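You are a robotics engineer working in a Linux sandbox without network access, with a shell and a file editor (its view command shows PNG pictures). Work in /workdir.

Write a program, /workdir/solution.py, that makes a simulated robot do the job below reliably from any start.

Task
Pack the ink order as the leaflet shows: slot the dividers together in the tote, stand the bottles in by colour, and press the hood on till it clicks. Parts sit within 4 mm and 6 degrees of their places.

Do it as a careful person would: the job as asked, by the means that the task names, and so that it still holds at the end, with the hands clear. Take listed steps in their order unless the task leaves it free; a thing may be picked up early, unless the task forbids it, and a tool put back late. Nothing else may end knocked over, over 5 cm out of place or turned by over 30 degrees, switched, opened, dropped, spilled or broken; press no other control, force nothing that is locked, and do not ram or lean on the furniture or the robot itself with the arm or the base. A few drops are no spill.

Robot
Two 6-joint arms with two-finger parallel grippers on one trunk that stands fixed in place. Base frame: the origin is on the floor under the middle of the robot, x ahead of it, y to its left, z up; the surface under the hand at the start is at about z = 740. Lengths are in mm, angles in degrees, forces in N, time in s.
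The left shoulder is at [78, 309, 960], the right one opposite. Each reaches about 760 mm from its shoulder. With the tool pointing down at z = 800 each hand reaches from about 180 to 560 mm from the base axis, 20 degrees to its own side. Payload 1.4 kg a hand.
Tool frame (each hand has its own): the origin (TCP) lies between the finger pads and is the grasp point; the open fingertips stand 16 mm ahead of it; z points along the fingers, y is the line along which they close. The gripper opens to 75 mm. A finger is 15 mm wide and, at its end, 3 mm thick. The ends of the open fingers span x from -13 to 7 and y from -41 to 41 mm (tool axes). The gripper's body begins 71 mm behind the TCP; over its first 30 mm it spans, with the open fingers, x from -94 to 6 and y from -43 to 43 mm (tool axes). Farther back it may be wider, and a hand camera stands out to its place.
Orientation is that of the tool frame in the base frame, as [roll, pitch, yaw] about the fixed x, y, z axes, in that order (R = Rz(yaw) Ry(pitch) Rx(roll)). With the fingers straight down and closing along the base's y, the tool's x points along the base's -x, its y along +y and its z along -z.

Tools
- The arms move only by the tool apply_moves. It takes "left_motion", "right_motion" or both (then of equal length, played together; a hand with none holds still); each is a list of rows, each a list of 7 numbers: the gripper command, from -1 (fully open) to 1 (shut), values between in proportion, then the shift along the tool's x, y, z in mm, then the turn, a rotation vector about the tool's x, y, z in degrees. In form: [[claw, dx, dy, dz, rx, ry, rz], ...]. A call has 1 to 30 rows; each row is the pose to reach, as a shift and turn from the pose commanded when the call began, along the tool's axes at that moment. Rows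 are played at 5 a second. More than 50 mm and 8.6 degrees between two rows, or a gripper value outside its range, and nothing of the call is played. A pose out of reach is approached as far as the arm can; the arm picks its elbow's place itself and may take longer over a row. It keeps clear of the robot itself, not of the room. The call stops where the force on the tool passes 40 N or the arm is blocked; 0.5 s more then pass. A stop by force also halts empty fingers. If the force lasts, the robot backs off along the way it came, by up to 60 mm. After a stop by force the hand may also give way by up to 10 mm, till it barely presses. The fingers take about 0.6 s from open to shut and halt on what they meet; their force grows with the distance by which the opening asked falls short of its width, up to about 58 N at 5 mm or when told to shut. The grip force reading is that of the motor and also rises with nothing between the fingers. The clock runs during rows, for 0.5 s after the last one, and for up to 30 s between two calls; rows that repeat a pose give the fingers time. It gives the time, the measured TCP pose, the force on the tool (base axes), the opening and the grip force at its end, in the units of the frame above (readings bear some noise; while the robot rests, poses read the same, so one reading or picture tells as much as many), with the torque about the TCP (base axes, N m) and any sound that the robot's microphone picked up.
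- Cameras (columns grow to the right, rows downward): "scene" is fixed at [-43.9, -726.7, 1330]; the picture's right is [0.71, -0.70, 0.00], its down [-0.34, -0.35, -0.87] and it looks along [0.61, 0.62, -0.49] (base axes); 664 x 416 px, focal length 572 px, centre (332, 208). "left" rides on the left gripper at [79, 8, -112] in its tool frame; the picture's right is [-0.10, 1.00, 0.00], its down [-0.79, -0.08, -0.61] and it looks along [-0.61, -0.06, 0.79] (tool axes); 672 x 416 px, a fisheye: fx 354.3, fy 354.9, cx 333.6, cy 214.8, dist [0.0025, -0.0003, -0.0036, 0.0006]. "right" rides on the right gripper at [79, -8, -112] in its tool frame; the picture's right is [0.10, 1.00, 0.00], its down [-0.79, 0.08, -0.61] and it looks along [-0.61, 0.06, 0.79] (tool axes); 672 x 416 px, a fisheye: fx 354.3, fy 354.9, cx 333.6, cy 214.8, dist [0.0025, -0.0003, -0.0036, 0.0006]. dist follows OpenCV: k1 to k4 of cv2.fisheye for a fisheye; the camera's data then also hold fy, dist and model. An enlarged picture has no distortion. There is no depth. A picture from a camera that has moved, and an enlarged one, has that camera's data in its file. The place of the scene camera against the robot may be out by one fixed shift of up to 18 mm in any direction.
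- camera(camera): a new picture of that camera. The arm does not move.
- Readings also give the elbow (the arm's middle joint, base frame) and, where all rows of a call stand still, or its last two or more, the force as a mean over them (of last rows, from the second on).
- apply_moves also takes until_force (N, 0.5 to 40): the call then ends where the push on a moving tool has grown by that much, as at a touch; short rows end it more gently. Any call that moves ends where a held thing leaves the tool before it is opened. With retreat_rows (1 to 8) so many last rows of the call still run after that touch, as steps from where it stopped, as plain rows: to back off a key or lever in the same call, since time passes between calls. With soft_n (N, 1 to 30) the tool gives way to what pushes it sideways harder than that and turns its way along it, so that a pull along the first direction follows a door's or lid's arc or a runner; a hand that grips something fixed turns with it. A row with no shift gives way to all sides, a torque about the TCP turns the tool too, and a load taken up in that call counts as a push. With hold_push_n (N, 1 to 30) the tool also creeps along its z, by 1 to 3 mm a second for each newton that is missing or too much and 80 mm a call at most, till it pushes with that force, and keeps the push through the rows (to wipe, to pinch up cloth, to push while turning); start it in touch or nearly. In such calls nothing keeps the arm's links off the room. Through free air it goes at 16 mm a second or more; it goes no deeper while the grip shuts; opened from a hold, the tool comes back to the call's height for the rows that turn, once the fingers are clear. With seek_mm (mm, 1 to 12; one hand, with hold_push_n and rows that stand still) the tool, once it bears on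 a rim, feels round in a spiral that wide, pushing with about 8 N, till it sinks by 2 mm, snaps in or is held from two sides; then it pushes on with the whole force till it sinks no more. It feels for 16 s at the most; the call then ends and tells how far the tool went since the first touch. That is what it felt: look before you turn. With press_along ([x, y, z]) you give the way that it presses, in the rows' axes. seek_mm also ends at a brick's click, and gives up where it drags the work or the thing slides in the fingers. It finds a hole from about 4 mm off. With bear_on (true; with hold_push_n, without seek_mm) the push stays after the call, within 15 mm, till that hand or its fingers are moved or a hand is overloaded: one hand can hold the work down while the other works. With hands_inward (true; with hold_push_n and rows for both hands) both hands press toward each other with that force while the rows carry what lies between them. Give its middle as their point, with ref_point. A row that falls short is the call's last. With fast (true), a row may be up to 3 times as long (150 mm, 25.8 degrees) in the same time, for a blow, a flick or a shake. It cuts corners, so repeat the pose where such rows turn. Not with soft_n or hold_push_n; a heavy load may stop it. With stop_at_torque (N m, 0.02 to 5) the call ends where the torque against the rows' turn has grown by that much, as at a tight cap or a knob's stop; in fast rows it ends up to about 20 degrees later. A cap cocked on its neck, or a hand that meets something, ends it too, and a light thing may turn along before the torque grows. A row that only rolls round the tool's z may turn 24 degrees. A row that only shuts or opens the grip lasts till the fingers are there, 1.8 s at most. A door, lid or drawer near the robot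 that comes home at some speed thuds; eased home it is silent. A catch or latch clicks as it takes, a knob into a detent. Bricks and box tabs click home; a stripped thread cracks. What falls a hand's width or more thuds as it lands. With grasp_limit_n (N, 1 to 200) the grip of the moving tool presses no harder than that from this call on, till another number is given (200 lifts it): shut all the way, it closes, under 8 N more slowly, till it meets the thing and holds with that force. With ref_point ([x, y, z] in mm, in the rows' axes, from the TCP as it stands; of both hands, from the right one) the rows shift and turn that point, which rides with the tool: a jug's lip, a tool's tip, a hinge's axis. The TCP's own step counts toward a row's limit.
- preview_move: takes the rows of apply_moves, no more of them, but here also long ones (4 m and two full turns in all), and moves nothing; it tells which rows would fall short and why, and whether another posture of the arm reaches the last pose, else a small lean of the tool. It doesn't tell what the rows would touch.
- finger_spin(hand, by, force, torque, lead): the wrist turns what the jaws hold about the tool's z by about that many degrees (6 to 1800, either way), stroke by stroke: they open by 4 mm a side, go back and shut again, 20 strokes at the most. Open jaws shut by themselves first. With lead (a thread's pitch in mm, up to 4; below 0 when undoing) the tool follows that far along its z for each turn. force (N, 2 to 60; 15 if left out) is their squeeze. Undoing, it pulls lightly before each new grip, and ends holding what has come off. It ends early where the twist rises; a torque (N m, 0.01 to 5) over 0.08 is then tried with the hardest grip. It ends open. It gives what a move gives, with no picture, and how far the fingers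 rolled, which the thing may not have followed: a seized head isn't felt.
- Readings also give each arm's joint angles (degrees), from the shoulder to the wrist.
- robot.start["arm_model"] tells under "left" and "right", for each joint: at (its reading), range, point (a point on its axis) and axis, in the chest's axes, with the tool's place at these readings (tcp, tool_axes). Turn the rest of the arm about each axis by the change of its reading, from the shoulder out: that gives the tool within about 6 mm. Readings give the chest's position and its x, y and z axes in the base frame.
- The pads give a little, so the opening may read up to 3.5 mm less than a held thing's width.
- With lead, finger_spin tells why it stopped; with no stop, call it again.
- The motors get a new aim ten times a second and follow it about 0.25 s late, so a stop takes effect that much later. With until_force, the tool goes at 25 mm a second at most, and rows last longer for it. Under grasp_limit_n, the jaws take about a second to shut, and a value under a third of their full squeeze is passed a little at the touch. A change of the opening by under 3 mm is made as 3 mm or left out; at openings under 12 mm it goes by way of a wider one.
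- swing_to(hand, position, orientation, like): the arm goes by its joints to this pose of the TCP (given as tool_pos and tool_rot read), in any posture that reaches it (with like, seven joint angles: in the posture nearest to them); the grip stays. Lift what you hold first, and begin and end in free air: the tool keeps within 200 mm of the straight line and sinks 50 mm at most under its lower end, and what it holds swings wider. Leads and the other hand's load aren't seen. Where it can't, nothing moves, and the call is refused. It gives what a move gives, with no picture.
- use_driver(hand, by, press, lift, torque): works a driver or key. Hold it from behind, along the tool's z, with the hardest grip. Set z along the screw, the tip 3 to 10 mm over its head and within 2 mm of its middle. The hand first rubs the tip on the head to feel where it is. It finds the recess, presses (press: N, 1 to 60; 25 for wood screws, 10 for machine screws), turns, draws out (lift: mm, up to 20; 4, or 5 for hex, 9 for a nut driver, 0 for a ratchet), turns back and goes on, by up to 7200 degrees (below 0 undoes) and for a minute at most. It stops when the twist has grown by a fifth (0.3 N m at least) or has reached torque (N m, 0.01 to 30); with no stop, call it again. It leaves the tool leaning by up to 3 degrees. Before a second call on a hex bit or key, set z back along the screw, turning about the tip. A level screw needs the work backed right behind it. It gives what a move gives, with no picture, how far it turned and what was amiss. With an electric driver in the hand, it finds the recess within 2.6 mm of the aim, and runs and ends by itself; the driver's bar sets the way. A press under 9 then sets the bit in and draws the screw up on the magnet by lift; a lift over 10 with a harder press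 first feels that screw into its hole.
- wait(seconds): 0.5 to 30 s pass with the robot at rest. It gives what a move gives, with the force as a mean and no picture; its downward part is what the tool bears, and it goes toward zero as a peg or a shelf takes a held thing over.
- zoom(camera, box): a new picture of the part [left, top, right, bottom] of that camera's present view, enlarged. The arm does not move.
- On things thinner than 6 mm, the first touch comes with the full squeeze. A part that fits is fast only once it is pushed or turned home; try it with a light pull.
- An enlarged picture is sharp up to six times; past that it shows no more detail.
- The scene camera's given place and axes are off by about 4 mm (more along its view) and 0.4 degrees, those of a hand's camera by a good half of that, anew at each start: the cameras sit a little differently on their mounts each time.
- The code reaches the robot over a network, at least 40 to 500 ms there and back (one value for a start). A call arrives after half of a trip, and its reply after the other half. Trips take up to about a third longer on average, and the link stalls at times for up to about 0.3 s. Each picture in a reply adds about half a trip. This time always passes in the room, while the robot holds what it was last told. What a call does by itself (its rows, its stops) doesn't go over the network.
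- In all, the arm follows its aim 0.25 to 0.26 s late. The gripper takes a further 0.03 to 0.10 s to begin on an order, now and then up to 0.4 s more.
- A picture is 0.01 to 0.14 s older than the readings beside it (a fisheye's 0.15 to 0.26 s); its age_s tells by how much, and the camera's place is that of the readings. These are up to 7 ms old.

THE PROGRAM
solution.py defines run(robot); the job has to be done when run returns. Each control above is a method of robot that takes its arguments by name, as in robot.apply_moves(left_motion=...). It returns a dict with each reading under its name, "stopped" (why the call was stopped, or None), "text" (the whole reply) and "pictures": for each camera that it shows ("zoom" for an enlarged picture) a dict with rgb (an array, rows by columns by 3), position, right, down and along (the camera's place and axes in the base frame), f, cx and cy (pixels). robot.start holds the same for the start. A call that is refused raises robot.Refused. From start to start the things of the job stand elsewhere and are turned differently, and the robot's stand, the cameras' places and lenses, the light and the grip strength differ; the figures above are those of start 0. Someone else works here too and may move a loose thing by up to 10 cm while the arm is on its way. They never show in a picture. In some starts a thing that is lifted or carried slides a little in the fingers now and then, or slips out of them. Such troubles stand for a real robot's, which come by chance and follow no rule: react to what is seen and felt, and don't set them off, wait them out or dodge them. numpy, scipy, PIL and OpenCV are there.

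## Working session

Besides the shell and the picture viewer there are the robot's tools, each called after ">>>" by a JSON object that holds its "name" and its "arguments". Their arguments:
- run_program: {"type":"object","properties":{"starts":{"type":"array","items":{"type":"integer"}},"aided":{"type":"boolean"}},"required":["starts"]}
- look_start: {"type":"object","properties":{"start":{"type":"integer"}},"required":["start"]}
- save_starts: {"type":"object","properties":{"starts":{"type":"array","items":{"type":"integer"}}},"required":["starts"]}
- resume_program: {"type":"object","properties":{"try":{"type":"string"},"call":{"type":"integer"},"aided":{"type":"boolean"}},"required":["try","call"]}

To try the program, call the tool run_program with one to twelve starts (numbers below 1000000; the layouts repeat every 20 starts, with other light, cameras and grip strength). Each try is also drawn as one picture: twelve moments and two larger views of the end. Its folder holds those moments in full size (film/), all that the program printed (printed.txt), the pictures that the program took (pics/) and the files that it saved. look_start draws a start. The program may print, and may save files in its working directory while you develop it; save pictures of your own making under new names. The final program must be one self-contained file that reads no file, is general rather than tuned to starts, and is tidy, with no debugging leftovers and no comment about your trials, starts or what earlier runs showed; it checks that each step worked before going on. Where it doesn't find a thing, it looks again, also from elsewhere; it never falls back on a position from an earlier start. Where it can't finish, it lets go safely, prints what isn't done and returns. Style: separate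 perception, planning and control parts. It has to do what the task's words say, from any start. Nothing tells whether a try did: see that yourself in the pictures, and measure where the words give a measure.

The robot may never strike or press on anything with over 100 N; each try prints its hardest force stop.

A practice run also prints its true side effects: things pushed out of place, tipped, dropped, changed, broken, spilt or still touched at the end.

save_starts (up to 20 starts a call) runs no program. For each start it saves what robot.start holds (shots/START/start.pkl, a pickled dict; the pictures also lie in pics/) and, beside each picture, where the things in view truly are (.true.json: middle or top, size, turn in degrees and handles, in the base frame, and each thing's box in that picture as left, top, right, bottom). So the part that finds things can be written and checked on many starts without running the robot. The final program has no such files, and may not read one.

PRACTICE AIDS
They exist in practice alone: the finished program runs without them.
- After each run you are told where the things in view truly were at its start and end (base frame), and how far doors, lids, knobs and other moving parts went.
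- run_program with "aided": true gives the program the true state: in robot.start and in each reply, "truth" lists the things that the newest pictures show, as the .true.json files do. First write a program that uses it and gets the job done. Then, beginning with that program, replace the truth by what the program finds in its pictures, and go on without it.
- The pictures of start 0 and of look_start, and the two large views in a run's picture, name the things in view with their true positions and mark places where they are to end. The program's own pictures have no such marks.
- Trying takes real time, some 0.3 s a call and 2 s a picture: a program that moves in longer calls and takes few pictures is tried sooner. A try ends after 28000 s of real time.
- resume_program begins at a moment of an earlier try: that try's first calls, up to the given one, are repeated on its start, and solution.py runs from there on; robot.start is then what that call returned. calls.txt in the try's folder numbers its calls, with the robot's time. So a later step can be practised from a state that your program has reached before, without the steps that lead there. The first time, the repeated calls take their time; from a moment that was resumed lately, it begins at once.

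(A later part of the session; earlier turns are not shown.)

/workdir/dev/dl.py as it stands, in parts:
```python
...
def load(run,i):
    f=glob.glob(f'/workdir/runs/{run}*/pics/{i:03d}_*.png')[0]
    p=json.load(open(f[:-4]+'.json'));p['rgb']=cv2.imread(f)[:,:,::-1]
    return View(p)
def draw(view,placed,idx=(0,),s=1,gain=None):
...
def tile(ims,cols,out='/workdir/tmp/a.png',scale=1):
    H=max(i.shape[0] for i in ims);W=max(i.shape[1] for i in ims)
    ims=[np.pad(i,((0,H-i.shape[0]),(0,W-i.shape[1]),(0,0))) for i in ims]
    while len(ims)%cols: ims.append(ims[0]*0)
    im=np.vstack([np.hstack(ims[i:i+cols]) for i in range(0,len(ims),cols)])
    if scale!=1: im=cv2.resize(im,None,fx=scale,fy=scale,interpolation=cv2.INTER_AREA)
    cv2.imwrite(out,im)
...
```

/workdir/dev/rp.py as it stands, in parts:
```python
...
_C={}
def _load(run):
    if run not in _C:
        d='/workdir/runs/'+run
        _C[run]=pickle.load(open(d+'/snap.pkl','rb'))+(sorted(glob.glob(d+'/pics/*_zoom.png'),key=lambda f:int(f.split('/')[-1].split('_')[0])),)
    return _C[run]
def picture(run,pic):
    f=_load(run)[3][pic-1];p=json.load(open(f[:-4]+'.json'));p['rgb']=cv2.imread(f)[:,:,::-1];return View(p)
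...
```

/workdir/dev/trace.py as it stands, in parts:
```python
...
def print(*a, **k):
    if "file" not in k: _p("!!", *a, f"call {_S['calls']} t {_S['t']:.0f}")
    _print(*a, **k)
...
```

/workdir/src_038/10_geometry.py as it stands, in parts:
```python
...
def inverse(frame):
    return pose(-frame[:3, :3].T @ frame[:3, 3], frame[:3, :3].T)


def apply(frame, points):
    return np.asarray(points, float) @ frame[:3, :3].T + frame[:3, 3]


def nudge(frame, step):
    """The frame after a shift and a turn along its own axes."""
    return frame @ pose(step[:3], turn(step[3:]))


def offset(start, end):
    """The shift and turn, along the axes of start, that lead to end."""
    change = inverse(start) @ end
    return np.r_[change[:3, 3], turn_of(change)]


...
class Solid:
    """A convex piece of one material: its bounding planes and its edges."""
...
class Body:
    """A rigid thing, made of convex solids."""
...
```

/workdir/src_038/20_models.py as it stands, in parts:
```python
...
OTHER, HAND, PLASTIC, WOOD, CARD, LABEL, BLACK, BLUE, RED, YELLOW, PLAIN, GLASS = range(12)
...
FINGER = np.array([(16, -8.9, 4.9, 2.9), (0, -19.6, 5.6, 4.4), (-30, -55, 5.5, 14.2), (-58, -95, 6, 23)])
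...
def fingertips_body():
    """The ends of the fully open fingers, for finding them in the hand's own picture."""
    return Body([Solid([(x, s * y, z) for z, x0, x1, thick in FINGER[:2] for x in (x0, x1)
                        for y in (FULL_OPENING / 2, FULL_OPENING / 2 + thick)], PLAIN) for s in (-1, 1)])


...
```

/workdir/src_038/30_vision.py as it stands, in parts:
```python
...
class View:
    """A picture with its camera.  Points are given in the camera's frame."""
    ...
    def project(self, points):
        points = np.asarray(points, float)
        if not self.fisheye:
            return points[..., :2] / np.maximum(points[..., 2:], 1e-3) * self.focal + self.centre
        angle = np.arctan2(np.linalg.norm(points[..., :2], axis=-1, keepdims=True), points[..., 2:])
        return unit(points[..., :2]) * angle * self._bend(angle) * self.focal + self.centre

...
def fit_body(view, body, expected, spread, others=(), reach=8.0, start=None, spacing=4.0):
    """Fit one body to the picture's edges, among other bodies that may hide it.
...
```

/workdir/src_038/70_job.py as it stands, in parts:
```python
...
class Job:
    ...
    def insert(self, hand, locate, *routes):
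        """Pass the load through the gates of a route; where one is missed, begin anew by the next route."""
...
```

```bash
cd /workdir && export OMP_NUM_THREADS=1 && cat > tmp/finger2.py <<'E'
import sys;sys.path.insert(0,'/workdir/dev')
from rp import *
import rp as _r
data=pickle.load(open('tmp/fingerset.pkl','rb'))
part=int(sys.argv[1]);out={}
body=fingertips_body()
def best(v,stated,xs,ys,sp):
    fits=[fit_body(v,body,stated,np.diag(sp)**2,reach=4.0,spacing=2.0,start=nudge(stated,[x,y,0,0,0,0])) for x,y in itertools.product(xs,ys)]
    f=max(fits,key=lambda f:f.support);return np.r_[offset(stated,f.frame)[:3],f.support]
for i,((s,side),(run,ps,m)) in enumerate(sorted(data.items())):
    if i%2!=part: continue
    stated=inverse(m);r=[]
    for p in ps[:3]:
        v=picture(run,p)
        r.append((best(v,stated,(-2.5,0,2.5),(-3,0,3),[2,2,1.2,.1,.1,.1]),best(v,stated,(-7.5,-5,-2.5,0,2.5,5,7.5),(-6,-3,0,3,6),[3,3,1.2,.1,.1,.1])))
    out[s,side]=np.array(r);_r._C.clear()
pickle.dump(out,open(f'tmp/finger2_{part}.pkl','wb'))
E
time (python tmp/finger2.py 0 & python tmp/finger2.py 1; wait)
cat > tmp/finger3.py <<'E'
import pickle,numpy as np
np.set_printoptions(precision=1,suppress=True,linewidth=200)
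d={**pickle.load(open('tmp/finger2_0.pkl','rb')),**pickle.load(open('tmp/finger2_1.pkl','rb'))}
W=np.array([np.median(r[:,1],0) for r in d.values()]);print(W.mean(0),W.std(0),np.abs(W).max(0))
for k,r in sorted(d.items()):
    med=np.median(r[:,1,:3],0)
    if np.abs(r[:,:,:3]-med).max()>1.0: print(k,' | '.join('%s %.2f'%(x[:3],x[3]) for x in r[:,0]),'  W ',' | '.join('%s %.2f'%(x[:3],x[3]) for x in r[:,1]))
E
python tmp/finger3.py
```

```text
[ 0.6 -0.1 -0.5  0.4] [2.1 1.8 1.3 0. ] [6.1 6.  2.9 0.5]
('101', 'left') [ 1.3 -2.4 -2.1] 0.37 | [ 1.  -2.  -1.4] 0.37 | [ 1.2 -2.3 -2.6] 0.46   W  [-2.  -4.7  1.1] 0.38 | [ 1.2 -2.1 -2.1] 0.40 | [ 1.3 -2.3 -2.6] 0.46
('103', 'left') [ 0.1 -0.3 -0. ] 0.46 | [ 1.9  0.9 -2.2] 0.50 | [ 1.9  0.9 -2.1] 0.55   W  [ 0.1 -0.3 -0.1] 0.45 | [ 1.9  0.9 -2. ] 0.50 | [ 2.   0.9 -2. ] 0.54
('110', 'left') [ 2.3 -1.7  1.4] 0.41 | [ 2.2 -1.6  1.5] 0.35 | [ 5.1  0.4 -1.8] 0.50   W  [ 5.2  0.3 -2.3] 0.47 | [ 5.2  0.3 -2.4] 0.49 | [ 5.1  0.4 -1.7] 0.51
('110', 'right') [ 1.   2.3 -0.5] 0.35 | [ 0.9  1.9 -0.6] 0.34 | [-1.2  1.5 -0.1] 0.33   W  [-1.9  4.8  0.9] 0.43 | [-1.   4.3 -0.3] 0.37 | [ 1.4  2.6 -3.1] 0.38
('112', 'left') [-1.2  2.7 -0.3] 0.39 | [-3.6  2.7 -0.8] 0.50 | [-3.7  2.7 -0.5] 0.55   W  [-3.7  2.7 -1.6] 0.50 | [-3.7  2.7 -0.8] 0.50 | [-3.7  2.7 -0.5] 0.56
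('113', 'left') [2.8 1.5 1.7] 0.31 | [2.2 1.3 0.3] 0.28 | [3.  1.6 2. ] 0.36   W  [ 6.2  0.2 -1.5] 0.42 | [ 6.1  0.2 -1.7] 0.46 | [ 6.   0.2 -1.2] 0.48
('113', 'right') [-0.6 -0.1  0.6] 0.35 | [ 2.5 -2.3 -2.8] 0.35 | [ 0.1 -3.4  0.2] 0.36   W  [-0.8 -0.   0.8] 0.36 | [ 2.5 -2.4 -2.3] 0.34 | [-2.1 -4.4  2.9] 0.39
('119', 'left') [0.4 1.8 1.5] 0.40 | [0.5 1.6 0.9] 0.39 | [ 4.   0.1 -3.2] 0.45   W  [0.4 1.7 1.6] 0.39 | [0.5 1.6 1.1] 0.40 | [ 4.   0.1 -2.9] 0.43
('121', 'right') [-0.1 -1.9  1.7] 0.38 | [-0.1 -1.8  1.3] 0.35 | [-0.1 -1.8  2. ] 0.41   W  [ 3.7 -0.1 -3.1] 0.38 | [-0.  -1.8  1.4] 0.35 | [-0.1 -1.8  2. ] 0.41
('122', 'left') [1.9 0.4 1.1] 0.44 | [1.8 0.4 1.4] 0.42 | [2.4 0.2 0.6] 0.38   W  [ 2.1 -2.7  0.7] 0.42 | [ 4.5 -1.  -2.7] 0.47 | [ 4.6 -0.9 -2. ] 0.47
('126', 'left') [-0.2 -1.6  1.5] 0.39 | [ 3.2  0.8 -2.1] 0.43 | [ 3.1  0.7 -3. ] 0.47   W  [ 3.1  0.7 -2.8] 0.41 | [ 3.3  0.8 -2.5] 0.45 | [ 3.1  0.7 -3. ] 0.48
('126', 'right') [ 3.4  3.  -2.1] 0.36 | [ 1.   1.8 -0.4] 0.35 | [ 3.2  2.7 -2. ] 0.39   W  [0.2 5.2 1.2] 0.39 | [ 3.1  2.6 -1.2] 0.35 | [ 3.4  2.8 -2.6] 0.41
('128', 'right') [ 0.3 -0.  -1.5] 0.43 | [ 0.2 -0.2 -2.4] 0.46 | [ 0.3 -0.1 -2.5] 0.45   W  [ 0.2 -0.  -1.4] 0.43 | [ 0.2 -0.2 -2.6] 0.47 | [ 0.3 -0.1 -2.4] 0.45
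('130', 'right') [1.1 3.8 0.5] 0.40 | [1.4 3.7 0.5] 0.34 | [ 3.9  1.9 -3.1] 0.43   W  [1.2 3.8 0.7] 0.41 | [1.4 3.8 0.8] 0.34 | [ 3.9  1.9 -3.1] 0.43
('132', 'right') [-0.6  0.1  0.2] 0.32 | [-1.3 -0.2  1.2] 0.34 | [-0.4  0.3 -0.1] 0.35   W  [-0.9  3.8  0.2] 0.33 | [-1.4 -0.3  1.3] 0.35 | [-1.9 -0.5  2. ] 0.36
('133', 'right') [ 0.   2.6 -1.8] 0.35 | [ 0.4  2.1 -2.2] 0.36 | [-2.5  0.9  0.6] 0.39   W  [-3.2  4.5  1. ] 0.37 | [-3.   4.7  1. ] 0.35 | [ 0.   2.1 -2.7] 0.41
('134', 'right') [-2.1 -1.3  2. ] 0.42 | [-0.9 -0.9  0.9] 0.38 | [-0.  -0.5 -0.7] 0.38   W  [-2.2 -1.4  2. ] 0.42 | [-0.4 -0.6 -0.3] 0.37 | [-0.1 -0.5 -0.8] 0.38
('135', 'left') [-1.  -0.2 -0.6] 0.41 | [-0.8 -3.7 -0.1] 0.37 | [-1.3 -0.4  0.5] 0.38   W  [-1.  -0.2 -0.5] 0.41 | [-1.4 -3.5 -0.4] 0.37 | [-1.5 -0.4  0.6] 0.38
('136', 'right') [-1.9 -0.  -0.8] 0.31 | [ 2.3 -0.1 -0.2] 0.34 | [-1.5  0.1 -3.2] 0.39   W  [-4.7  2.3  0.9] 0.37 | [-5.3 -1.4  1.1] 0.37 | [-1.6  0.1 -3.3] 0.40
('144', 'right') [ 0.5  1.5 -2.4] 0.44 | [0.3 0.4 1. ] 0.38 | [ 0.5  1.6 -2.2] 0.45   W  [ 0.4  1.5 -2.3] 0.43 | [-2.1  3.3  0.3] 0.38 | [ 0.6  1.7 -2.2] 0.45
('150', 'right') [-1.4  1.1  1.4] 0.36 | [ 2.7  2.1 -1. ] 0.33 | [-0.8  1.3  0.6] 0.28   W  [-0.   5.1 -1.1] 0.42 | [ 2.8  2.2 -0.9] 0.34 | [-0.8  1.4  0.5] 0.28
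('153', 'left') [ 1.1 -1.  -1.2] 0.45 | [ 1.1 -1.  -1.2] 0.45 | [ 1.2 -1.1 -1.8] 0.49   W  [ 1.2 -1.1 -1.2] 0.45 | [ 1.1 -1.  -1. ] 0.43 | [ 1.2 -1.2 -2.2] 0.50
('166', 'right') [-0.3  0.7 -1. ] 0.31 | [ 0.7  0.7 -0.9] 0.30 | [-3.6  0.7 -2.4] 0.43   W  [-3.4  0.7 -2.5] 0.42 | [-3.3  0.6 -2.6] 0.39 | [-3.6  0.7 -2.7] 0.45
('201', 'right') [ 0.6 -1.   2. ] 0.39 | [ 1.3 -0.5  1.1] 0.40 | [ 1.3 -0.6  0.8] 0.45   W  [ 1.3 -0.6  0.9] 0.38 | [ 1.4 -0.5  1. ] 0.40 | [ 1.3 -0.6  0.8] 0.45
('203', 'left') [-1.2 -1.2  0.2] 0.44 | [-1.5  2.5  0.3] 0.42 | [ 2.   0.9 -3.8] 0.49   W  [-1.4 -1.4  0.5] 0.46 | [-2.   2.8  1.8] 0.45 | [ 2.1  1.  -3.5] 0.47
('204', 'right') [-1.9  0.5 -2.5] 0.44 | [-1.5 -0.3  0.8] 0.35 | [-1.8  0.6 -2.2] 0.41   W  [-1.9  0.5 -2.4] 0.44 | [-5.8  2.8  1.4] 0.37 | [-1.9  0.5 -2.4] 0.43
('217', 'left') [-0.7 -0.8 -0.2] 0.31 | [-1.3 -0.5  1. ] 0.35 | [-0.5 -0.9 -1.1] 0.37   W  [-1.3 -5.   1. ] 0.36 | [-1.3 -0.5  0.9] 0.36 | [-0.6 -0.9 -1.3] 0.37
('217', 'right') [0.6 2.9 0.5] 0.30 | [2.3 3.3 0.3] 0.29 | [ 2.8  3.8 -2.9] 0.39   W  [ 2.7  3.9 -2.8] 0.38 | [ 2.5  3.8 -2.4] 0.34 | [ 2.8  3.9 -2.9] 0.39
('218', 'left') [ 0.4 -3.   0.1] 0.43 | [ 0.4 -3.  -0.4] 0.41 | [ 0.5 -3.1 -0.7] 0.43   W  [ 0.5  0.6 -0.5] 0.43 | [ 0.3 -3.  -0.7] 0.41 | [ 0.4 -3.  -0.6] 0.43
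('218', 'right') [-2.6  0.1  0.1] 0.31 | [-1.9 -0.2 -0.1] 0.31 | [ 0.4 -1.8 -3.5] 0.36   W  [-2.8  0.3  0.3] 0.32 | [-2.  -0.2  0.1] 0.32 | [ 0.2 -1.9 -2.8] 0.32
('219', 'right') [ 2.  -0.4  2. ] 0.38 | [ 2.9 -3.6  0.3] 0.32 | [ 2.6 -3.6  1.2] 0.37   W  [ 5.1 -2.5 -2.4] 0.43 | [ 5.  -2.6 -2.3] 0.42 | [ 4.9 -2.5 -2.3] 0.44
('233', 'left') [-0.6  0.6 -2.2] 0.37 | [-0.8  0.8 -3.1] 0.43 | [-0.8  0.9 -2.6] 0.45   W  [-4.3  2.5  1.7] 0.40 | [-0.8  0.9 -3.1] 0.43 | [-0.9  0.8 -2.9] 0.47
('239', 'right') [ 1.  -1.8 -2. ] 0.35 | [ 0.4 -2.2 -1.2] 0.32 | [-1.6 -3.   0.3] 0.39   W  [ 0.9 -1.8 -1.9] 0.35 | [ 0.5 -2.2 -1.1] 0.32 | [-1.7 -3.   0.4] 0.39
('242', 'right') [-0.1 -0.7 -0.1] 0.33 | [ 0.2 -2.2 -0.3] 0.30 | [ 2.1 -1.8 -0.5] 0.28   W  [ 5.9 -1.6  0.8] 0.47 | [ 5.8 -1.8  0.5] 0.47 | [ 5.9 -1.7  0.7] 0.46
('262', 'right') [-0.5  1.2  1.1] 0.39 | [ 2.5 -0.8 -2.3] 0.40 | [ 2.3 -0.7 -2.4] 0.44   W  [ 2.5 -0.6 -1.9] 0.41 | [ 2.6 -0.8 -2.4] 0.40 | [ 2.3 -0.7 -2.4] 0.44
('59', 'left') [-0.6  2.1  0.4] 0.33 | [ 2.1 -2.   0.4] 0.33 | [ 3.  -2.2  0.8] 0.31   W  [ 4.8 -2.5  0.3] 0.38 | [ 3.7 -1.9  1.7] 0.43 | [ 6.9 -3.3 -2.5] 0.47
('62', 'right') [ 4.5  2.8 -2. ] 0.45 | [2.2 1.8 0.2] 0.36 | [ 4.3  2.7 -2.1] 0.43   W  [ 4.5  2.8 -1.9] 0.45 | [ 4.3  2.7 -1.9] 0.42 | [ 4.4  2.7 -2. ] 0.44
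('66', 'right') [-3.8  1.7  0.6] 0.41 | [-0.7 -0.4 -2.8] 0.39 | [-0.6 -0.4 -2.5] 0.43   W  [-3.9  1.7  0.5] 0.42 | [-0.8 -0.4 -3.1] 0.41 | [-0.7 -0.3 -2.5] 0.43
('68', 'right') [ 0.3 -0.2  0.2] 0.41 | [ 0.2 -0.2  0.7] 0.37 | [ 0.3 -0.2  0.2] 0.35   W  [ 0.2 -0.1  0.4] 0.41 | [ 0.2 -0.1  0.7] 0.37 | [-0.6 -4.5  2.3] 0.37
('70', 'left') [-2.6 -1.3  0.7] 0.40 | [-0.4 -2.1 -0.1] 0.37 | [ 0.2 -2.5 -1.9] 0.40   W  [ 0.2 -2.5 -2.7] 0.42 | [-2.8 -4.5  0.1] 0.37 | [ 0.2 -2.5 -2.3] 0.42
('73', 'right') [-1.9  1.3  0.9] 0.34 | [ 1.3  2.6 -0.9] 0.39 | [ 1.3  2.7 -1.2] 0.39   W  [-1.6  5.5  0.4] 0.41 | [ 1.4  2.6 -1.1] 0.40 | [ 1.4  2.9 -1.7] 0.41
('74', 'right') [ 1.9 -0.7  1. ] 0.33 | [ 3.1 -0.2 -0.1] 0.29 | [ 4.4  0.5 -2.3] 0.37   W  [ 4.5  0.5 -2.5] 0.42 | [ 4.7  0.4 -1.8] 0.34 | [ 4.5  0.5 -2.4] 0.37
('76', 'right') [-1.9  1.6  0.3] 0.41 | [-2.4 -2.2  0.7] 0.40 | [-2.7 -2.3  0.7] 0.33   W  [-1.8  1.4 -0.9] 0.41 | [-3.1 -2.6  1.9] 0.44 | [-3.2 -2.5  1.1] 0.34
('80', 'right') [-1.5  2.6 -0.2] 0.38 | [ 0.5  0.5 -1.3] 0.36 | [ 0.8  1.  -2.8] 0.39   W  [-2.3  3.1  0.8] 0.40 | [ 0.6  0.5 -1.3] 0.36 | [-1.6 -0.1 -0.2] 0.35
('82', 'right') [-0.9  0.5  0. ] 0.43 | [-0.1 -2.3 -0.6] 0.41 | [-0.1 -2.3 -0.6] 0.35   W  [-0.9  0.6  0.1] 0.43 | [-1.2 -2.9  0.7] 0.41 | [-1.7 -3.   0.8] 0.36
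('83', 'left') [ 2.8 -3.2  0.4] 0.45 | [ 4.4 -1.9 -1.6] 0.52 | [ 4.4 -1.9 -1.5] 0.52   W  [ 4.3 -2.3 -1.4] 0.48 | [ 4.5 -1.9 -1.8] 0.54 | [ 4.5 -1.9 -1.5] 0.52
('83', 'right') [-1.  -1.5  0.1] 0.40 | [-0.8 -1.8 -0.3] 0.30 | [-1.  -1.6  0.2] 0.32   W  [-1.1 -1.5  0.3] 0.40 | [-1.4 -6.   0.6] 0.36 | [-1.6 -6.   0.6] 0.43
('85', 'right') [ 0.9  2.4 -0.2] 0.36 | [0.4 2.2 0.2] 0.38 | [0.9 2.3 0.2] 0.41   W  [ 1.2  5.4 -0.2] 0.41 | [0.5 2.2 0.1] 0.38 | [1.1 2.4 0. ] 0.41
('87', 'left') [-1.2  0.4  0.9] 0.41 | [ 1.8 -0.8 -2.3] 0.38 | [-1.   0.2  0.3] 0.41   W  [-1.4  0.5  1. ] 0.43 | [ 1.9 -0.9 -2.4] 0.39 | [-1.   0.3  0.4] 0.41
('89', 'right') [-1.8  0.2 -1.1] 0.37 | [-1.1  0.4 -1.6] 0.37 | [-1.6  0.3 -2.6] 0.44   W  [-1.7  0.3 -2. ] 0.42 | [-1.5  0.3 -2.4] 0.41 | [-1.6  0.2 -2.6] 0.44
('95', 'left') [ 4.1 -0.9 -0.9] 0.43 | [1.8 0.1 2.2] 0.34 | [ 4.  -0.9 -0.7] 0.48   W  [ 4.1 -0.9 -0.9] 0.43 | [ 4.  -0.9 -0.6] 0.44 | [ 4.  -0.9 -0.8] 0.48
('99', 'left') [ 1.1 -0.4 -1.3] 0.38 | [-2.1  1.   1.3] 0.37 | [ 1.4 -0.6 -2.9] 0.47   W  [ 1.1 -0.4 -1.1] 0.36 | [-1.7  0.7  0.2] 0.37 | [ 1.4 -0.6 -2.9] 0.46
('99', 'right') [ 2.2 -0.3  0.8] 0.39 | [ 2.8 -3.6  0.7] 0.36 | [ 1.8 -3.9  1.6] 0.39   W  [ 2.3 -0.3  0.9] 0.38 | [ 2.9 -3.7  0.4] 0.36 | [ 1.4 -4.4  2.8] 0.42
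real	2m1.182s
user	3m56.690s
sys	0m0.764s
```

```bash
cd /workdir && export OMP_NUM_THREADS=1 && cat > tmp/finger4.py <<'E'
import sys;sys.path.insert(0,'/workdir/dev')
from rp import *
data=pickle.load(open('tmp/fingerset.pkl','rb'))
ims=[]
for key,i,d in ((('112','left'),2,[-3.7,2.7,-.5]),(('242','right'),1,[5.8,-1.8,.5]),(('121','right'),0,[3.7,-.1,-3.1])):
    run,ps,m=data[key];v=picture(run,ps[i]);T=nudge(inverse(m),[*d,0,0,0])
    im=v.rgb[:,:,::-1];im=np.clip(255*(im/np.percentile(im,98))**0.55,0,255).astype(np.uint8);s=3
    im=cv2.resize(im,None,fx=s,fy=s,interpolation=cv2.INTER_CUBIC)
    for sg in (-1,1):
        for z,x0,x1,t in FINGER:
            for x in (x0,x1):
                for y in (37.5,37.5+t):
                    p=v.project(apply(T,[x,sg*y,z]));cv2.circle(im,tuple(int(q) for q in (p+.5)*s-.5),3,(0,255,0) if y==37.5 else (0,0,255),-1)
    h,w=im.shape[:2];print(v.size);ims.append(im[int(h*.66):,int(w*.1):int(w*.9)])
tile(ims,1,'tmp/m.png')
E
python tmp/finger4.py
```

```text
[672 672]
[672 672]
[672 672]
```

View /workdir/tmp/m.png

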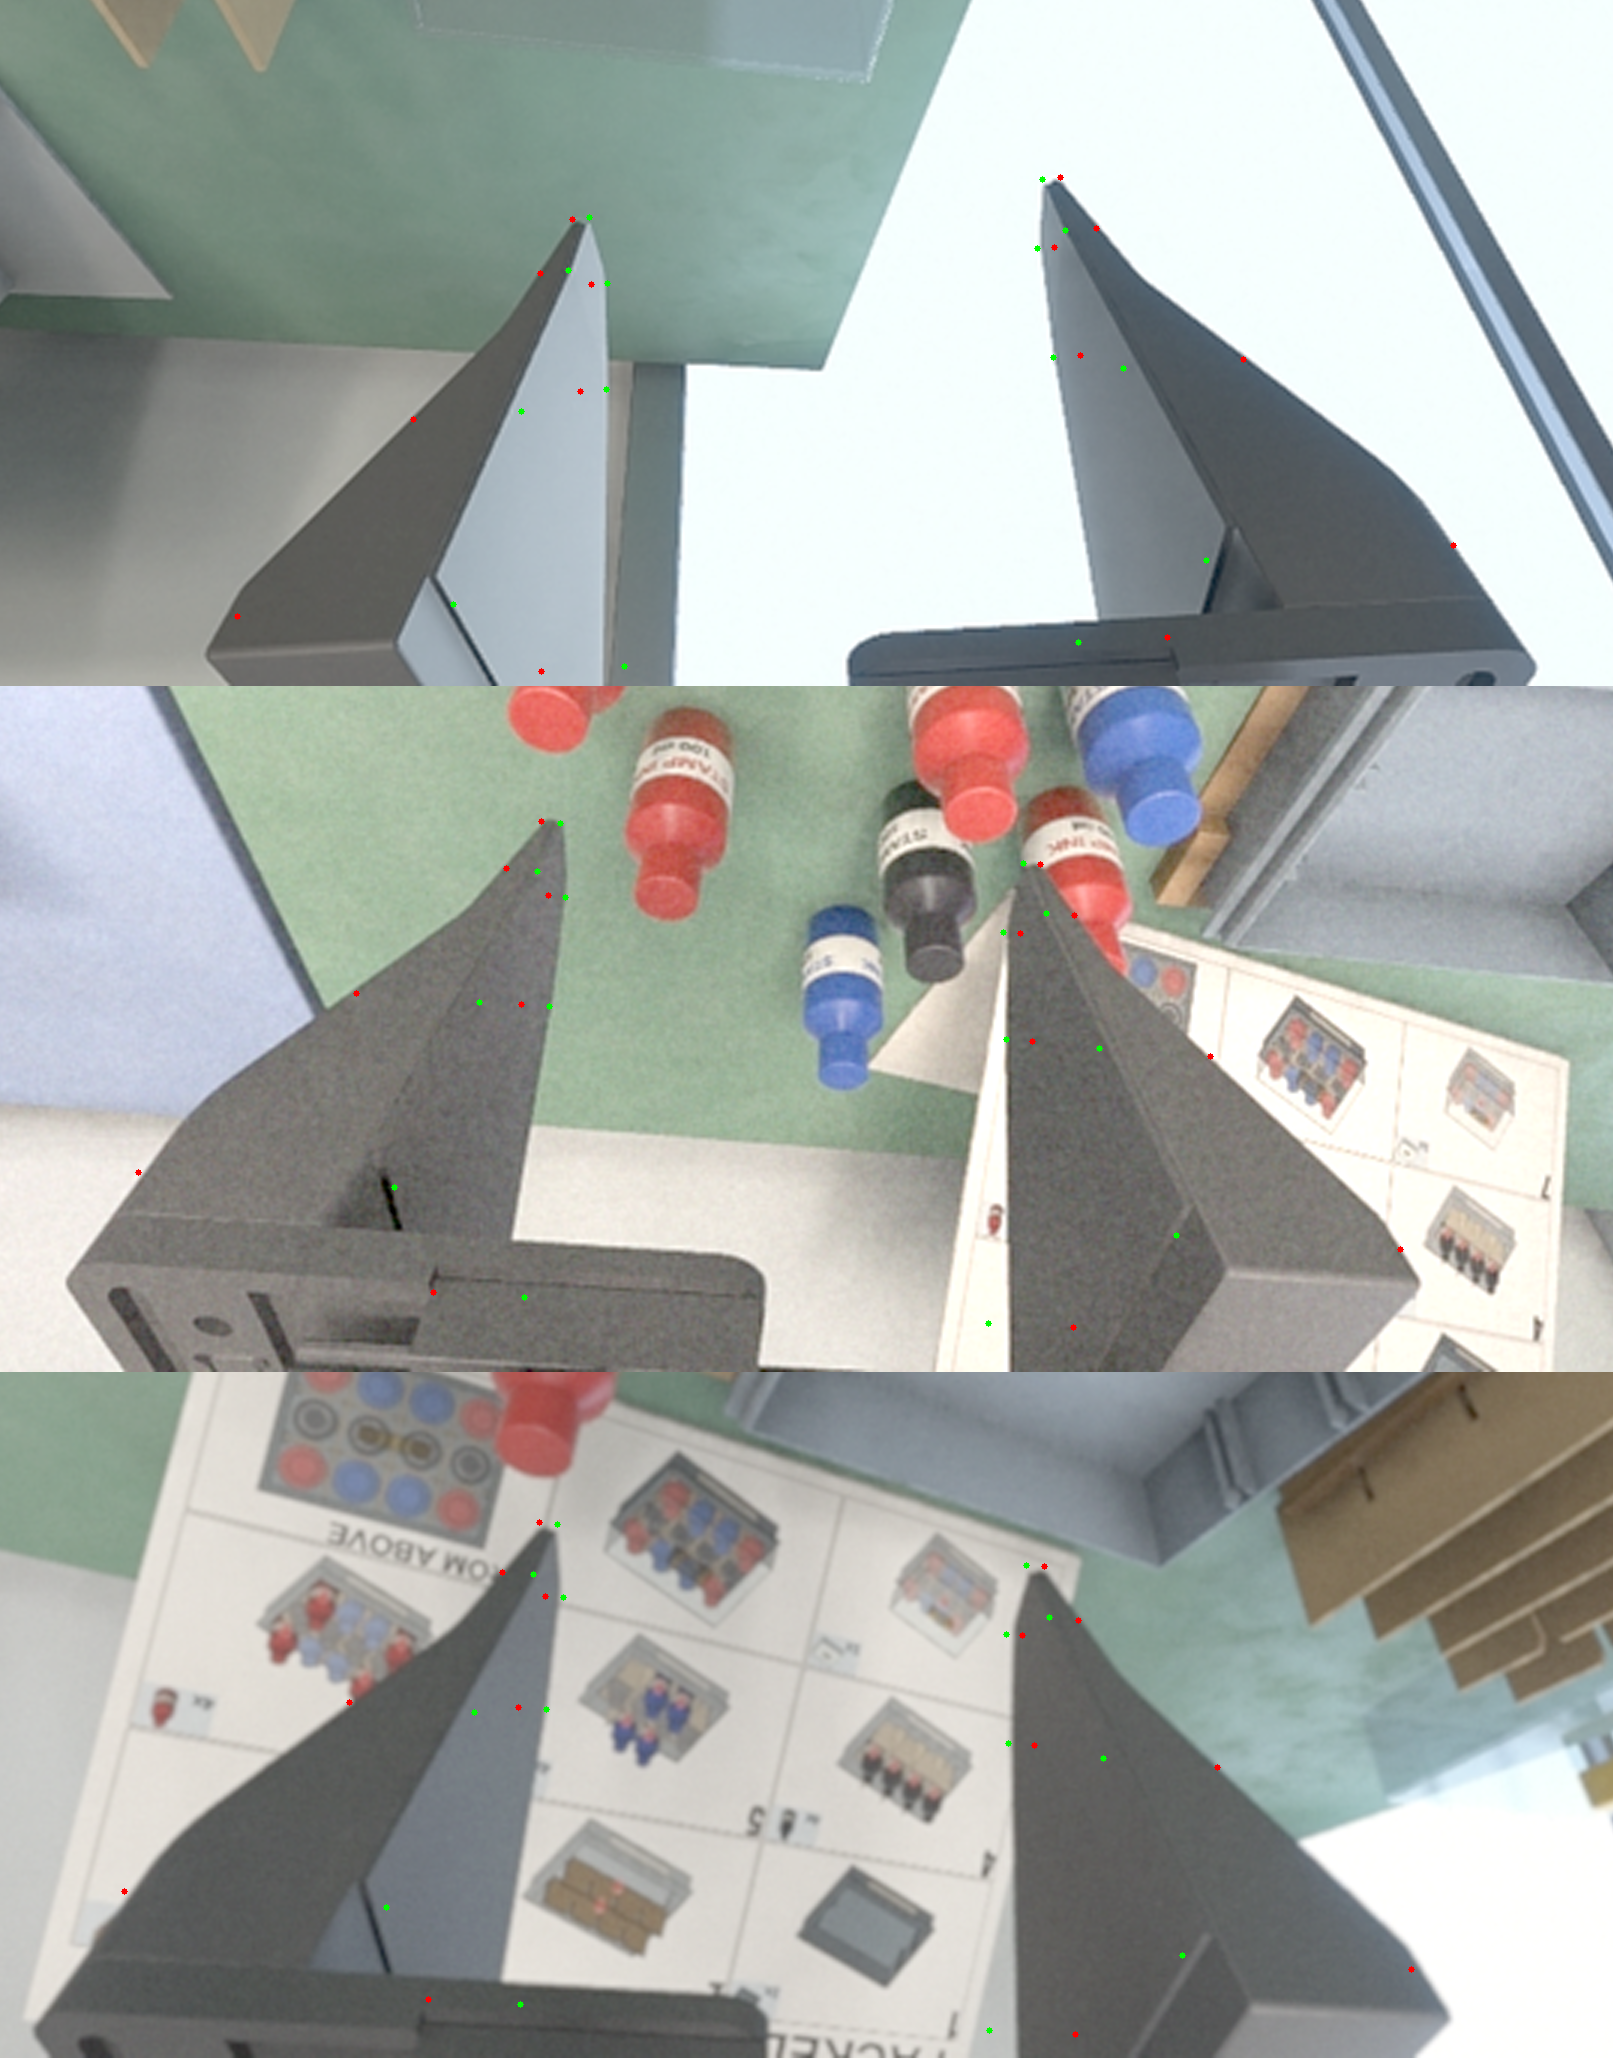

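```bash
cd /workdir && export OMP_NUM_THREADS=1 && cat > tmp/finger5.py <<'E'
import sys;sys.path.insert(0,'/workdir/dev')
from rp import *
import rp as _r
data=pickle.load(open('tmp/fingerset.pkl','rb'))
# cache the pictures
C={}
for k,(run,ps,m) in sorted(data.items()):
    vs=[]
    for p in ps[:3]:
        f=_r._load(run)[3][p-1];j=json.load(open(f[:-4]+'.json'));j['rgb']=np.ascontiguousarray(cv2.imread(f)[:,:,::-1]);vs.append(j)
    C[k]=(m,vs);_r._C.clear()
pickle.dump(C,open('tmp/fingerpics.pkl','wb'))
E
python tmp/finger5.py; ls -la tmp/fingerpics.pkl
cat > tmp/finger6.py <<'E'
import sys;sys.path.insert(0,'/workdir/dev')
from dl import *
C=pickle.load(open('tmp/fingerpics.pkl','rb'))
def make(S,half=37.5):
    return Body([Solid([(x,s*y,z) for z,x0,x1,t in pair for x in (x0,x1) for y in (half,half+t)],PLAIN) for s in (-1,1) for pair in zip(S,S[1:])])
S=[(16,-8.9,4.9,2.9),(-12,-27.6,5.9,5.8),(-45,-50,5.5,20.5)]
B=make(S);ims=[]
for key,i,d in ((('112','left'),2,[-3.7,2.7,-.5]),(('242','right'),1,[5.8,-1.8,.5]),(('121','right'),0,[3.7,-.1,-3.1])):
    m,vs=C[key];v=View(vs[i]);T=nudge(inverse(m),[*d,0,0,0])
    im=draw(v,[(B,T)],s=3);h,w=im.shape[:2];ims.append(im[int(h*.66):,int(w*.1):int(w*.9)])
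tile(ims,1,'tmp/m.png')
E
python tmp/finger6.py
```

```text
-rw-r--r-- 1 agent agent 829308173 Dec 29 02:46 tmp/fingerpics.pkl
```

View /workdir/tmp/m.png

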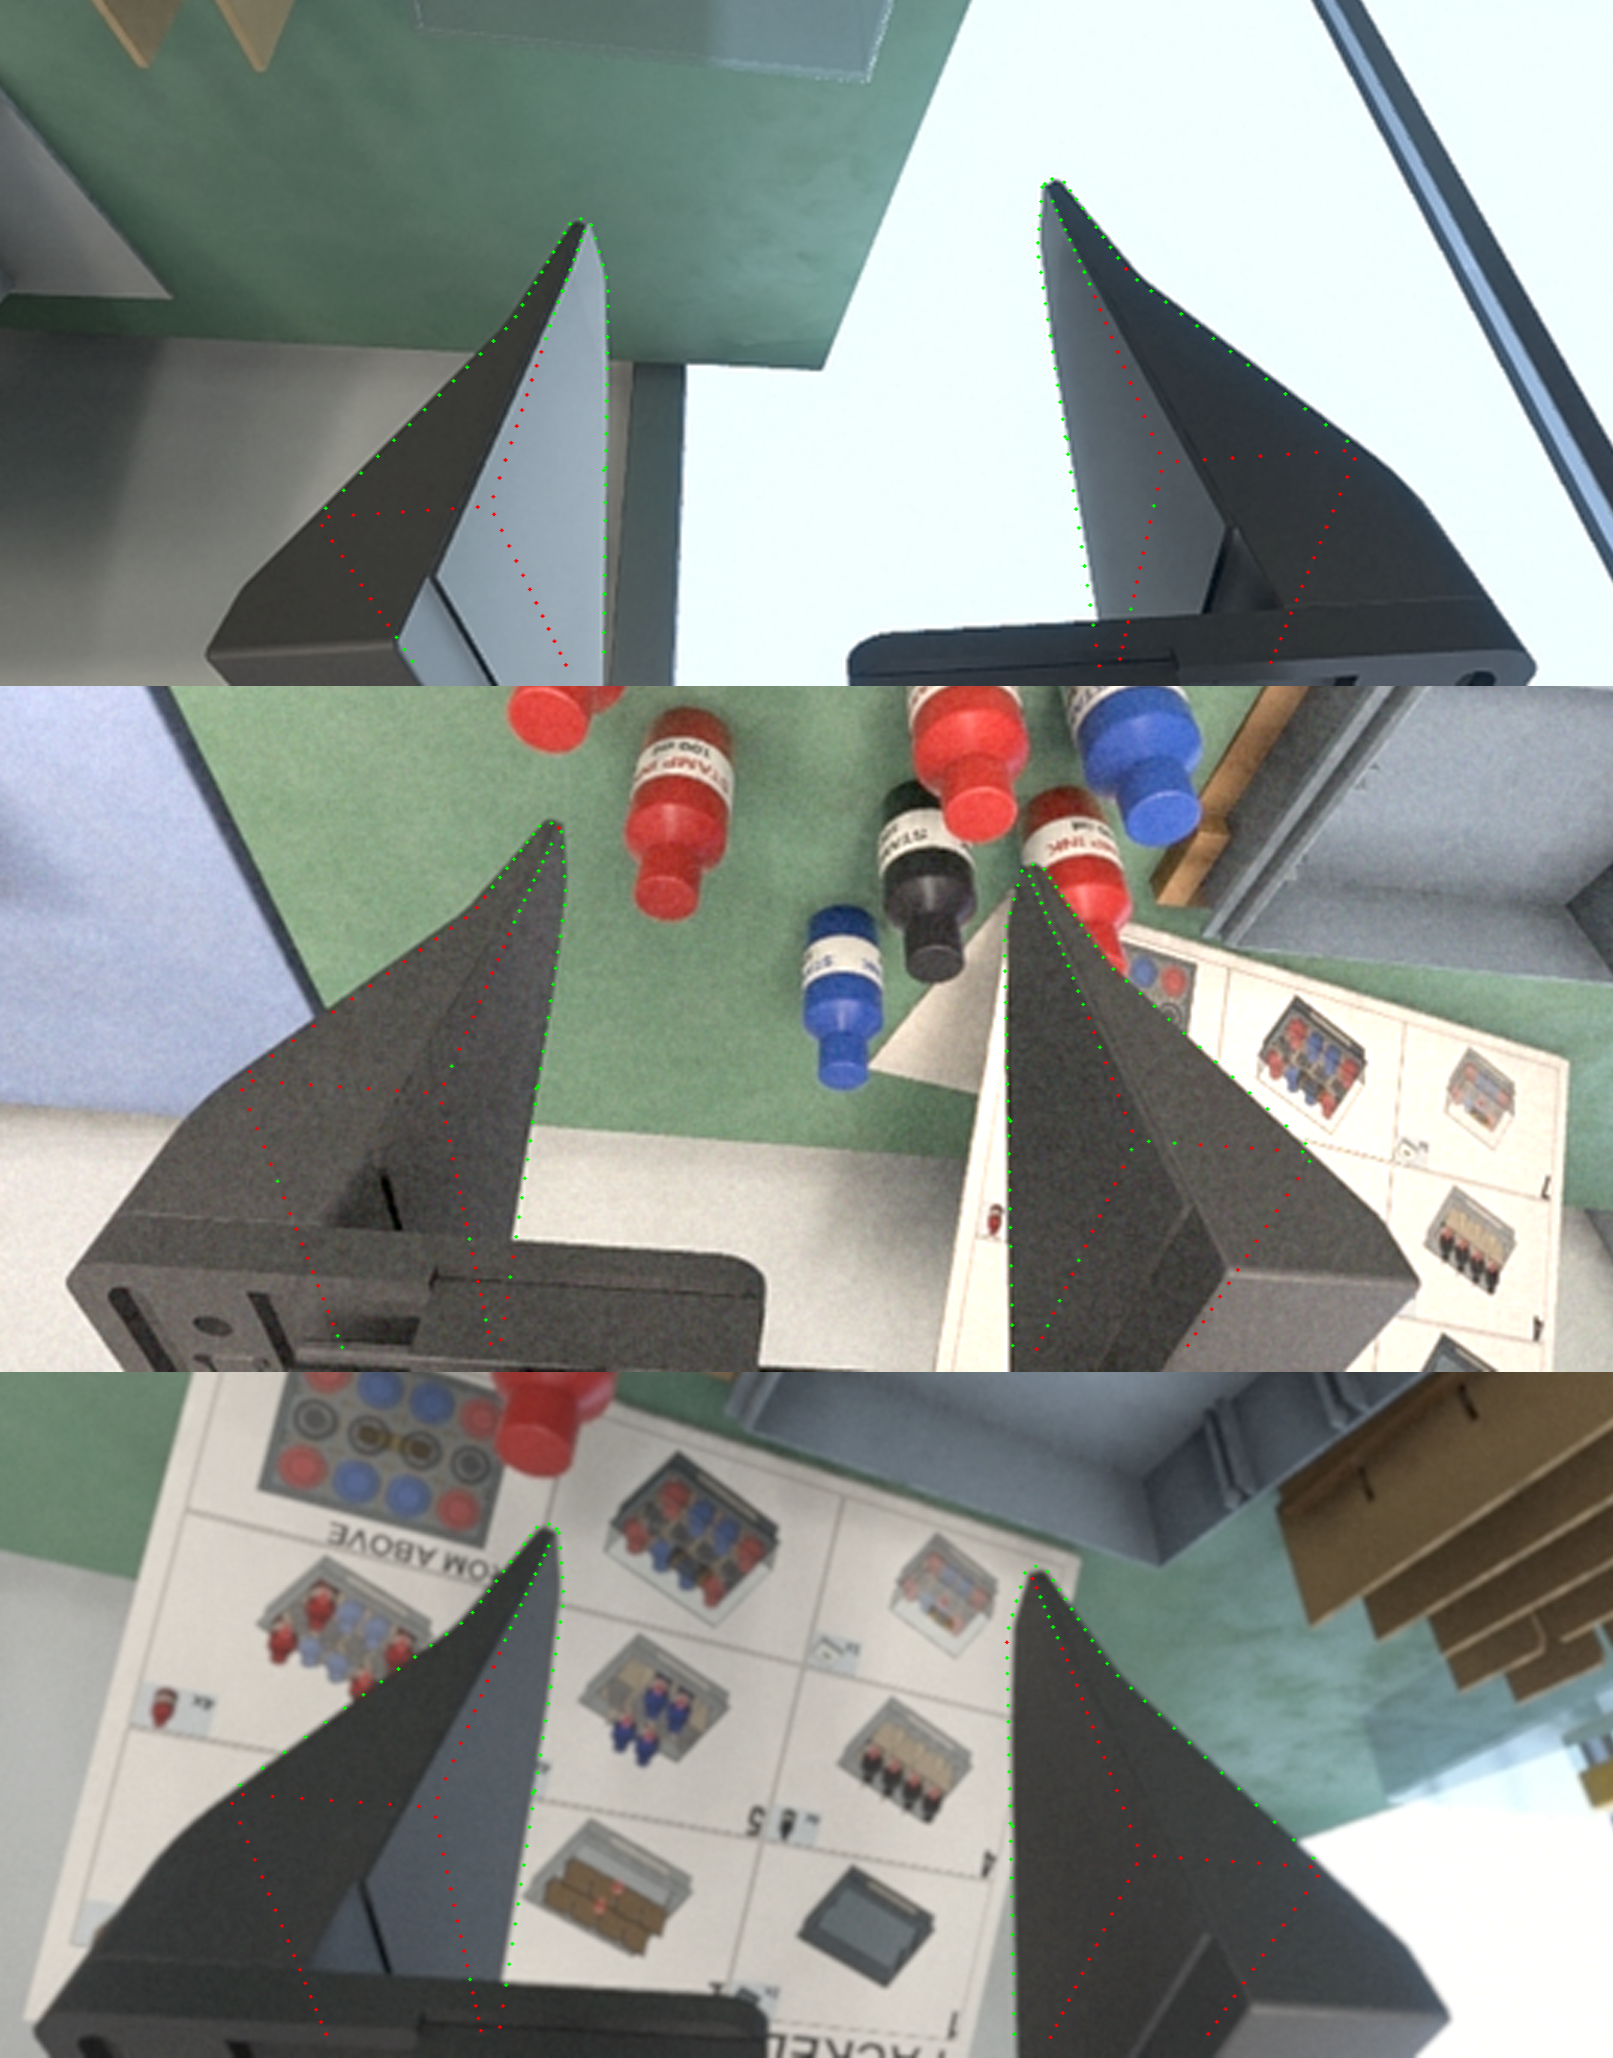

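```bash
cd /workdir && cat src/10_geometry.py
```

```text
import itertools
from dataclasses import dataclass, replace
from functools import partial

import cv2
import numpy as np
from scipy.ndimage import distance_transform_edt
from scipy.spatial import ConvexHull
from scipy.spatial.transform import Rotation

# =============================================================================
# Geometry.  Lengths are in mm, angles in degrees, poses are 4 x 4 matrices.
# =============================================================================

UP = np.array([0.0, 0.0, 1.0])


def turn(vector):
    """Rotation matrix of a rotation vector."""
    return cv2.Rodrigues(np.radians(np.asarray(vector, float)))[0]


def turn_of(matrix):
    """Rotation vector of a rotation matrix."""
    return Rotation.from_matrix(matrix[:3, :3]).as_rotvec(degrees=True)


def pose(position=(0, 0, 0), rotation=None):
    result = np.eye(4)
    result[:3, 3] = position
    if rotation is not None:
        result[:3, :3] = rotation
    return result


def upright(position, yaw=0.0):
    return pose(position, turn([0, 0, yaw]))


def lying(position, heading):
    """A frame with its x axis up and its z axis level, along a heading."""
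    return pose(position, turn([0, 0, heading + 180]) @ turn([0, -90, 0]))


def yaw_of(frame):
    return np.degrees(np.arctan2(frame[1, 0], frame[0, 0]))


def inverse(frame):
    return pose(-frame[:3, :3].T @ frame[:3, 3], frame[:3, :3].T)


def apply(frame, points):
    return np.asarray(points, float) @ frame[:3, :3].T + frame[:3, 3]


def nudge(frame, step):
    """The frame after a shift and a turn along its own axes."""
    return frame @ pose(step[:3], turn(step[3:]))


def offset(start, end):
    """The shift and turn, along the axes of start, that lead to end."""
    change = inverse(start) @ end
    return np.r_[change[:3, 3], turn_of(change)]


def shifted(frame, shift):
    return pose(shift) @ frame


def turned_about(frame, point, rotation_vector):
    return pose(point) @ pose(rotation=turn(rotation_vector)) @ pose(-np.asarray(point)) @ frame


def spread_about(point, doubts):
    """The covariance of a frame's shift and turn, from the doubts about those of one of its points."""
    slopes = np.eye(6)
    slopes[:3, 3:] = np.radians(np.cross(np.eye(3), point))
    return slopes @ np.diag(np.square(doubts)) @ slopes.T


def slopes_of(function, size, step=1e-3):
    """The Jacobian at zero of a function of a vector."""
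    here = function(np.zeros(size))
    return np.array([function(step * e) - here for e in np.eye(size)]).T / step


def nearest_rotation(columns):
    u, _, v = np.linalg.svd(np.array(columns, float).T)
    return u @ v


def unit(vectors):
    return vectors / (np.linalg.norm(vectors, axis=-1, keepdims=True) + 1e-12)


def angle_between(a, b):
    return np.degrees(np.arccos(np.clip(unit(a) @ unit(b), -1, 1)))


def wrap(angle, period=360.0):
    return (angle + period / 2) % period - period / 2


def tool_rotation(heading, lean):
    """Fingers down and closing level, leaning forward along the heading."""
    return turn([0, 0, heading]) @ turn([0, -lean, 0]) @ np.diag([-1.0, 1.0, -1.0])


def bounding_ball(points):
    middle = (points.min(0) + points.max(0)) / 2
    return middle, np.linalg.norm(points - middle, axis=1).max()


class Solid:
    """A convex piece of one material: its bounding planes and its edges."""

    def __init__(self, corners, material, edged=True):
        self.corners = np.array(corners, float)
        self.material = material
        hull = ConvexHull(self.corners)
        self.planes = np.unique(hull.equations.round(5), axis=0)
        self.edges = []
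        for face, others in enumerate(hull.neighbors if edged else []):
            for other in others[others > face]:
                if hull.equations[face, :3] @ hull.equations[other, :3] < 0.98:
                    ends = np.intersect1d(hull.simplices[face], hull.simplices[other])
                    self.edges.append(self.corners[ends])


def block(xs, ys, zs, material, edged=True):
    return Solid(list(itertools.product(xs, ys, zs)), material, edged)


class Body:
    """A rigid thing, made of convex solids."""

    def __init__(self, solids):
        self.solids = solids
        self.materials = np.array([solid.material for solid in solids])
        most = max(len(solid.planes) for solid in solids)
        self.planes = np.array([np.resize(s.planes, (most, 4)) for s in solids], np.float32)
        self.corners = np.vstack([solid.corners for solid in solids])
        self.middle, self.radius = bounding_ball(self.corners)

    def outline(self, eye, spacing):
        """Points along the edges, with the edges' directions."""
        points, directions = [np.zeros((0, 3))], [np.zeros((0, 3))]
        for start, end in (edge for solid in self.solids for edge in solid.edges):
            length = np.linalg.norm(end - start)
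            if length > 2.5:
                count = int(np.ceil(length / spacing))
                points.append(start + np.outer((np.arange(count) + 0.5) / count, end - start))
                directions.append(np.tile((end - start) / length, (count, 1)))
        return np.vstack(points), np.vstack(directions)

    def hit(self, eye, rays):
        """Distance, material and face normal where unit rays first meet the body."""
        distance = np.full(len(rays), np.inf)
        material = np.zeros(len(rays), int)
        normal = np.zeros((len(rays), 3))
        to_middle = self.middle - eye
        ahead = np.maximum(rays @ to_middle, 0)
        near = np.flatnonzero(to_middle @ to_middle - ahead ** 2 < self.radius ** 2)
        if len(near):
            height = self.planes[..., :3] @ eye.astype(np.float32) + self.planes[..., 3]
            slope = self.planes[..., :3] @ rays[near].T.astype(np.float32) + np.float32(1e-9)
            crossing = -height[..., None] / slope
            entries = np.where(slope < 0, crossing, np.float32(-np.inf))
            entry = entries.max(1)
            leave = np.where(slope > 0, crossing, np.float32(np.inf)).min(1)
            entry[(entry > leave) | (entry < 0)] = np.inf
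            first, index = entry.argmin(0), np.arange(len(near))
            distance[near] = entry[first, index]
            material[near] = self.materials[first]
            normal[near] = self.planes[first, entries[first, :, index].argmax(1), :3]
        return distance, material, normal

    def clearance(self, points):
        """A lower bound on each point's distance from the body; negative inside."""
        heights = self.planes[..., :3] @ points.T.astype(np.float32) + self.planes[..., 3:]
        return heights.max(1).min(0)


class RoundBody(Body):
    """A body turned about its z axis, from bands (r0, z0, r1, z1, material)."""

    def __init__(self, bands, sides=24):
        self.bands = bands
        angles = np.linspace(0, 2 * np.pi, sides, endpoint=False)
        ring = np.c_[np.cos(angles), np.sin(angles)]
        super().__init__([
            Solid([[*(r * p), z] for r, z in ((r0, z0), (r1, z1)) for p in ring], material, False)
            for r0, z0, r1, z1, material in bands])

    def outline(self, eye, spacing):
        points, directions = [], []
        for r, z in {end for band in self.bands for end in (band[:2], band[2:4])}:
            angles = np.linspace(0, 2 * np.pi, int(2 * np.pi * r / spacing), endpoint=False)
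            points.append(np.c_[r * np.cos(angles), r * np.sin(angles), np.full(len(angles), z)])
            directions.append(np.c_[-np.sin(angles), np.cos(angles), 0 * angles])
        for r0, z0, r1, z1, _ in self.bands:
            grazing = (r0 + (r1 - r0) / (z1 - z0) * (eye[2] - z0)) / (np.hypot(*eye[:2]) + 1e-9)
            count = int(np.ceil((z1 - z0) / spacing))
            for side in (-1, 1) if abs(grazing) < 1 else ():
                angle = np.arctan2(eye[1], eye[0]) + side * np.arccos(grazing)
                start, end = (np.array([r * np.cos(angle), r * np.sin(angle), z])
                              for r, z in ((r0, z0), (r1, z1)))
                points.append(start + np.outer((np.arange(count) + 0.5) / count, end - start))
                directions.append(np.tile(unit(end - start), (count, 1)))
        return np.vstack(points), np.vstack(directions)


class RoundedBlock(Body):
    """A block with rounded edges, which show only in its silhouette, and solids fixed to it."""

    def __init__(self, centre, half_sizes, rounding, material, solids=()):
        self.centre, self.rounding = np.array(centre), rounding
        inner = np.subtract(half_sizes, rounding)
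        self.core = Body([block(*np.transpose([centre - inner, centre + inner]), material)])
        ball = unit(np.array(list(itertools.product((-1, 0, 1), repeat=3)), float))
        corners = (self.core.corners[:, None] + rounding * ball).reshape(-1, 3)
        super().__init__([Solid(corners, material, False), *solids])

    def outline(self, eye, spacing):
        points, directions = self.core.outline(eye, spacing / 2)
        outward = (points - self.centre) * (np.abs(directions) < 0.5)
        normals = unit(np.cross(directions, points - eye))
        normals *= np.sign(np.sum(normals * outward, 1, keepdims=True))
        grazed = np.all(normals * outward >= -1e-6, 1)
        rounded = (points + self.rounding * normals)[grazed], directions[grazed]
        return [np.vstack(parts) for parts in zip(rounded, super().outline(eye, spacing))]


class Group:
    """Several (body, pose) pairs that are seen as one body."""

    def __init__(self, parts):
        self.parts = parts
        self.corners = np.vstack([apply(frame, body.corners) for body, frame in parts])
        self.middle, self.radius = bounding_ball(self.corners)

    def outline(self, eye, spacing):
        lines = [(frame, *body.outline(apply(inverse(frame), eye), spacing)) for body, frame in self.parts]
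        return (np.vstack([apply(frame, points) for frame, points, _ in lines]),
                np.vstack([directions @ frame[:3, :3].T for frame, _, directions in lines]))

    def hit(self, eye, rays):
        return trace([(body, shifted(frame, -eye)) for body, frame in self.parts], rays)[:3]


def trace(placed, rays):
    """What rays from the origin meet among (body, pose) pairs: distance, material, normal and index."""
    distance = np.full(len(rays), 1e5)
    material, owner = np.full(len(rays), OTHER), np.full(len(rays), -1)
    normal = np.zeros((len(rays), 3))
    for index, (body, frame) in enumerate(placed):
        found = body.hit(inverse(frame)[:3, 3], rays @ frame[:3, :3])
        nearer = found[0] < distance
        distance[nearer], material[nearer], owner[nearer] = found[0][nearer], found[1][nearer], index
        normal[nearer] = found[2][nearer] @ frame[:3, :3].T
    return distance, material, normal, owner
```

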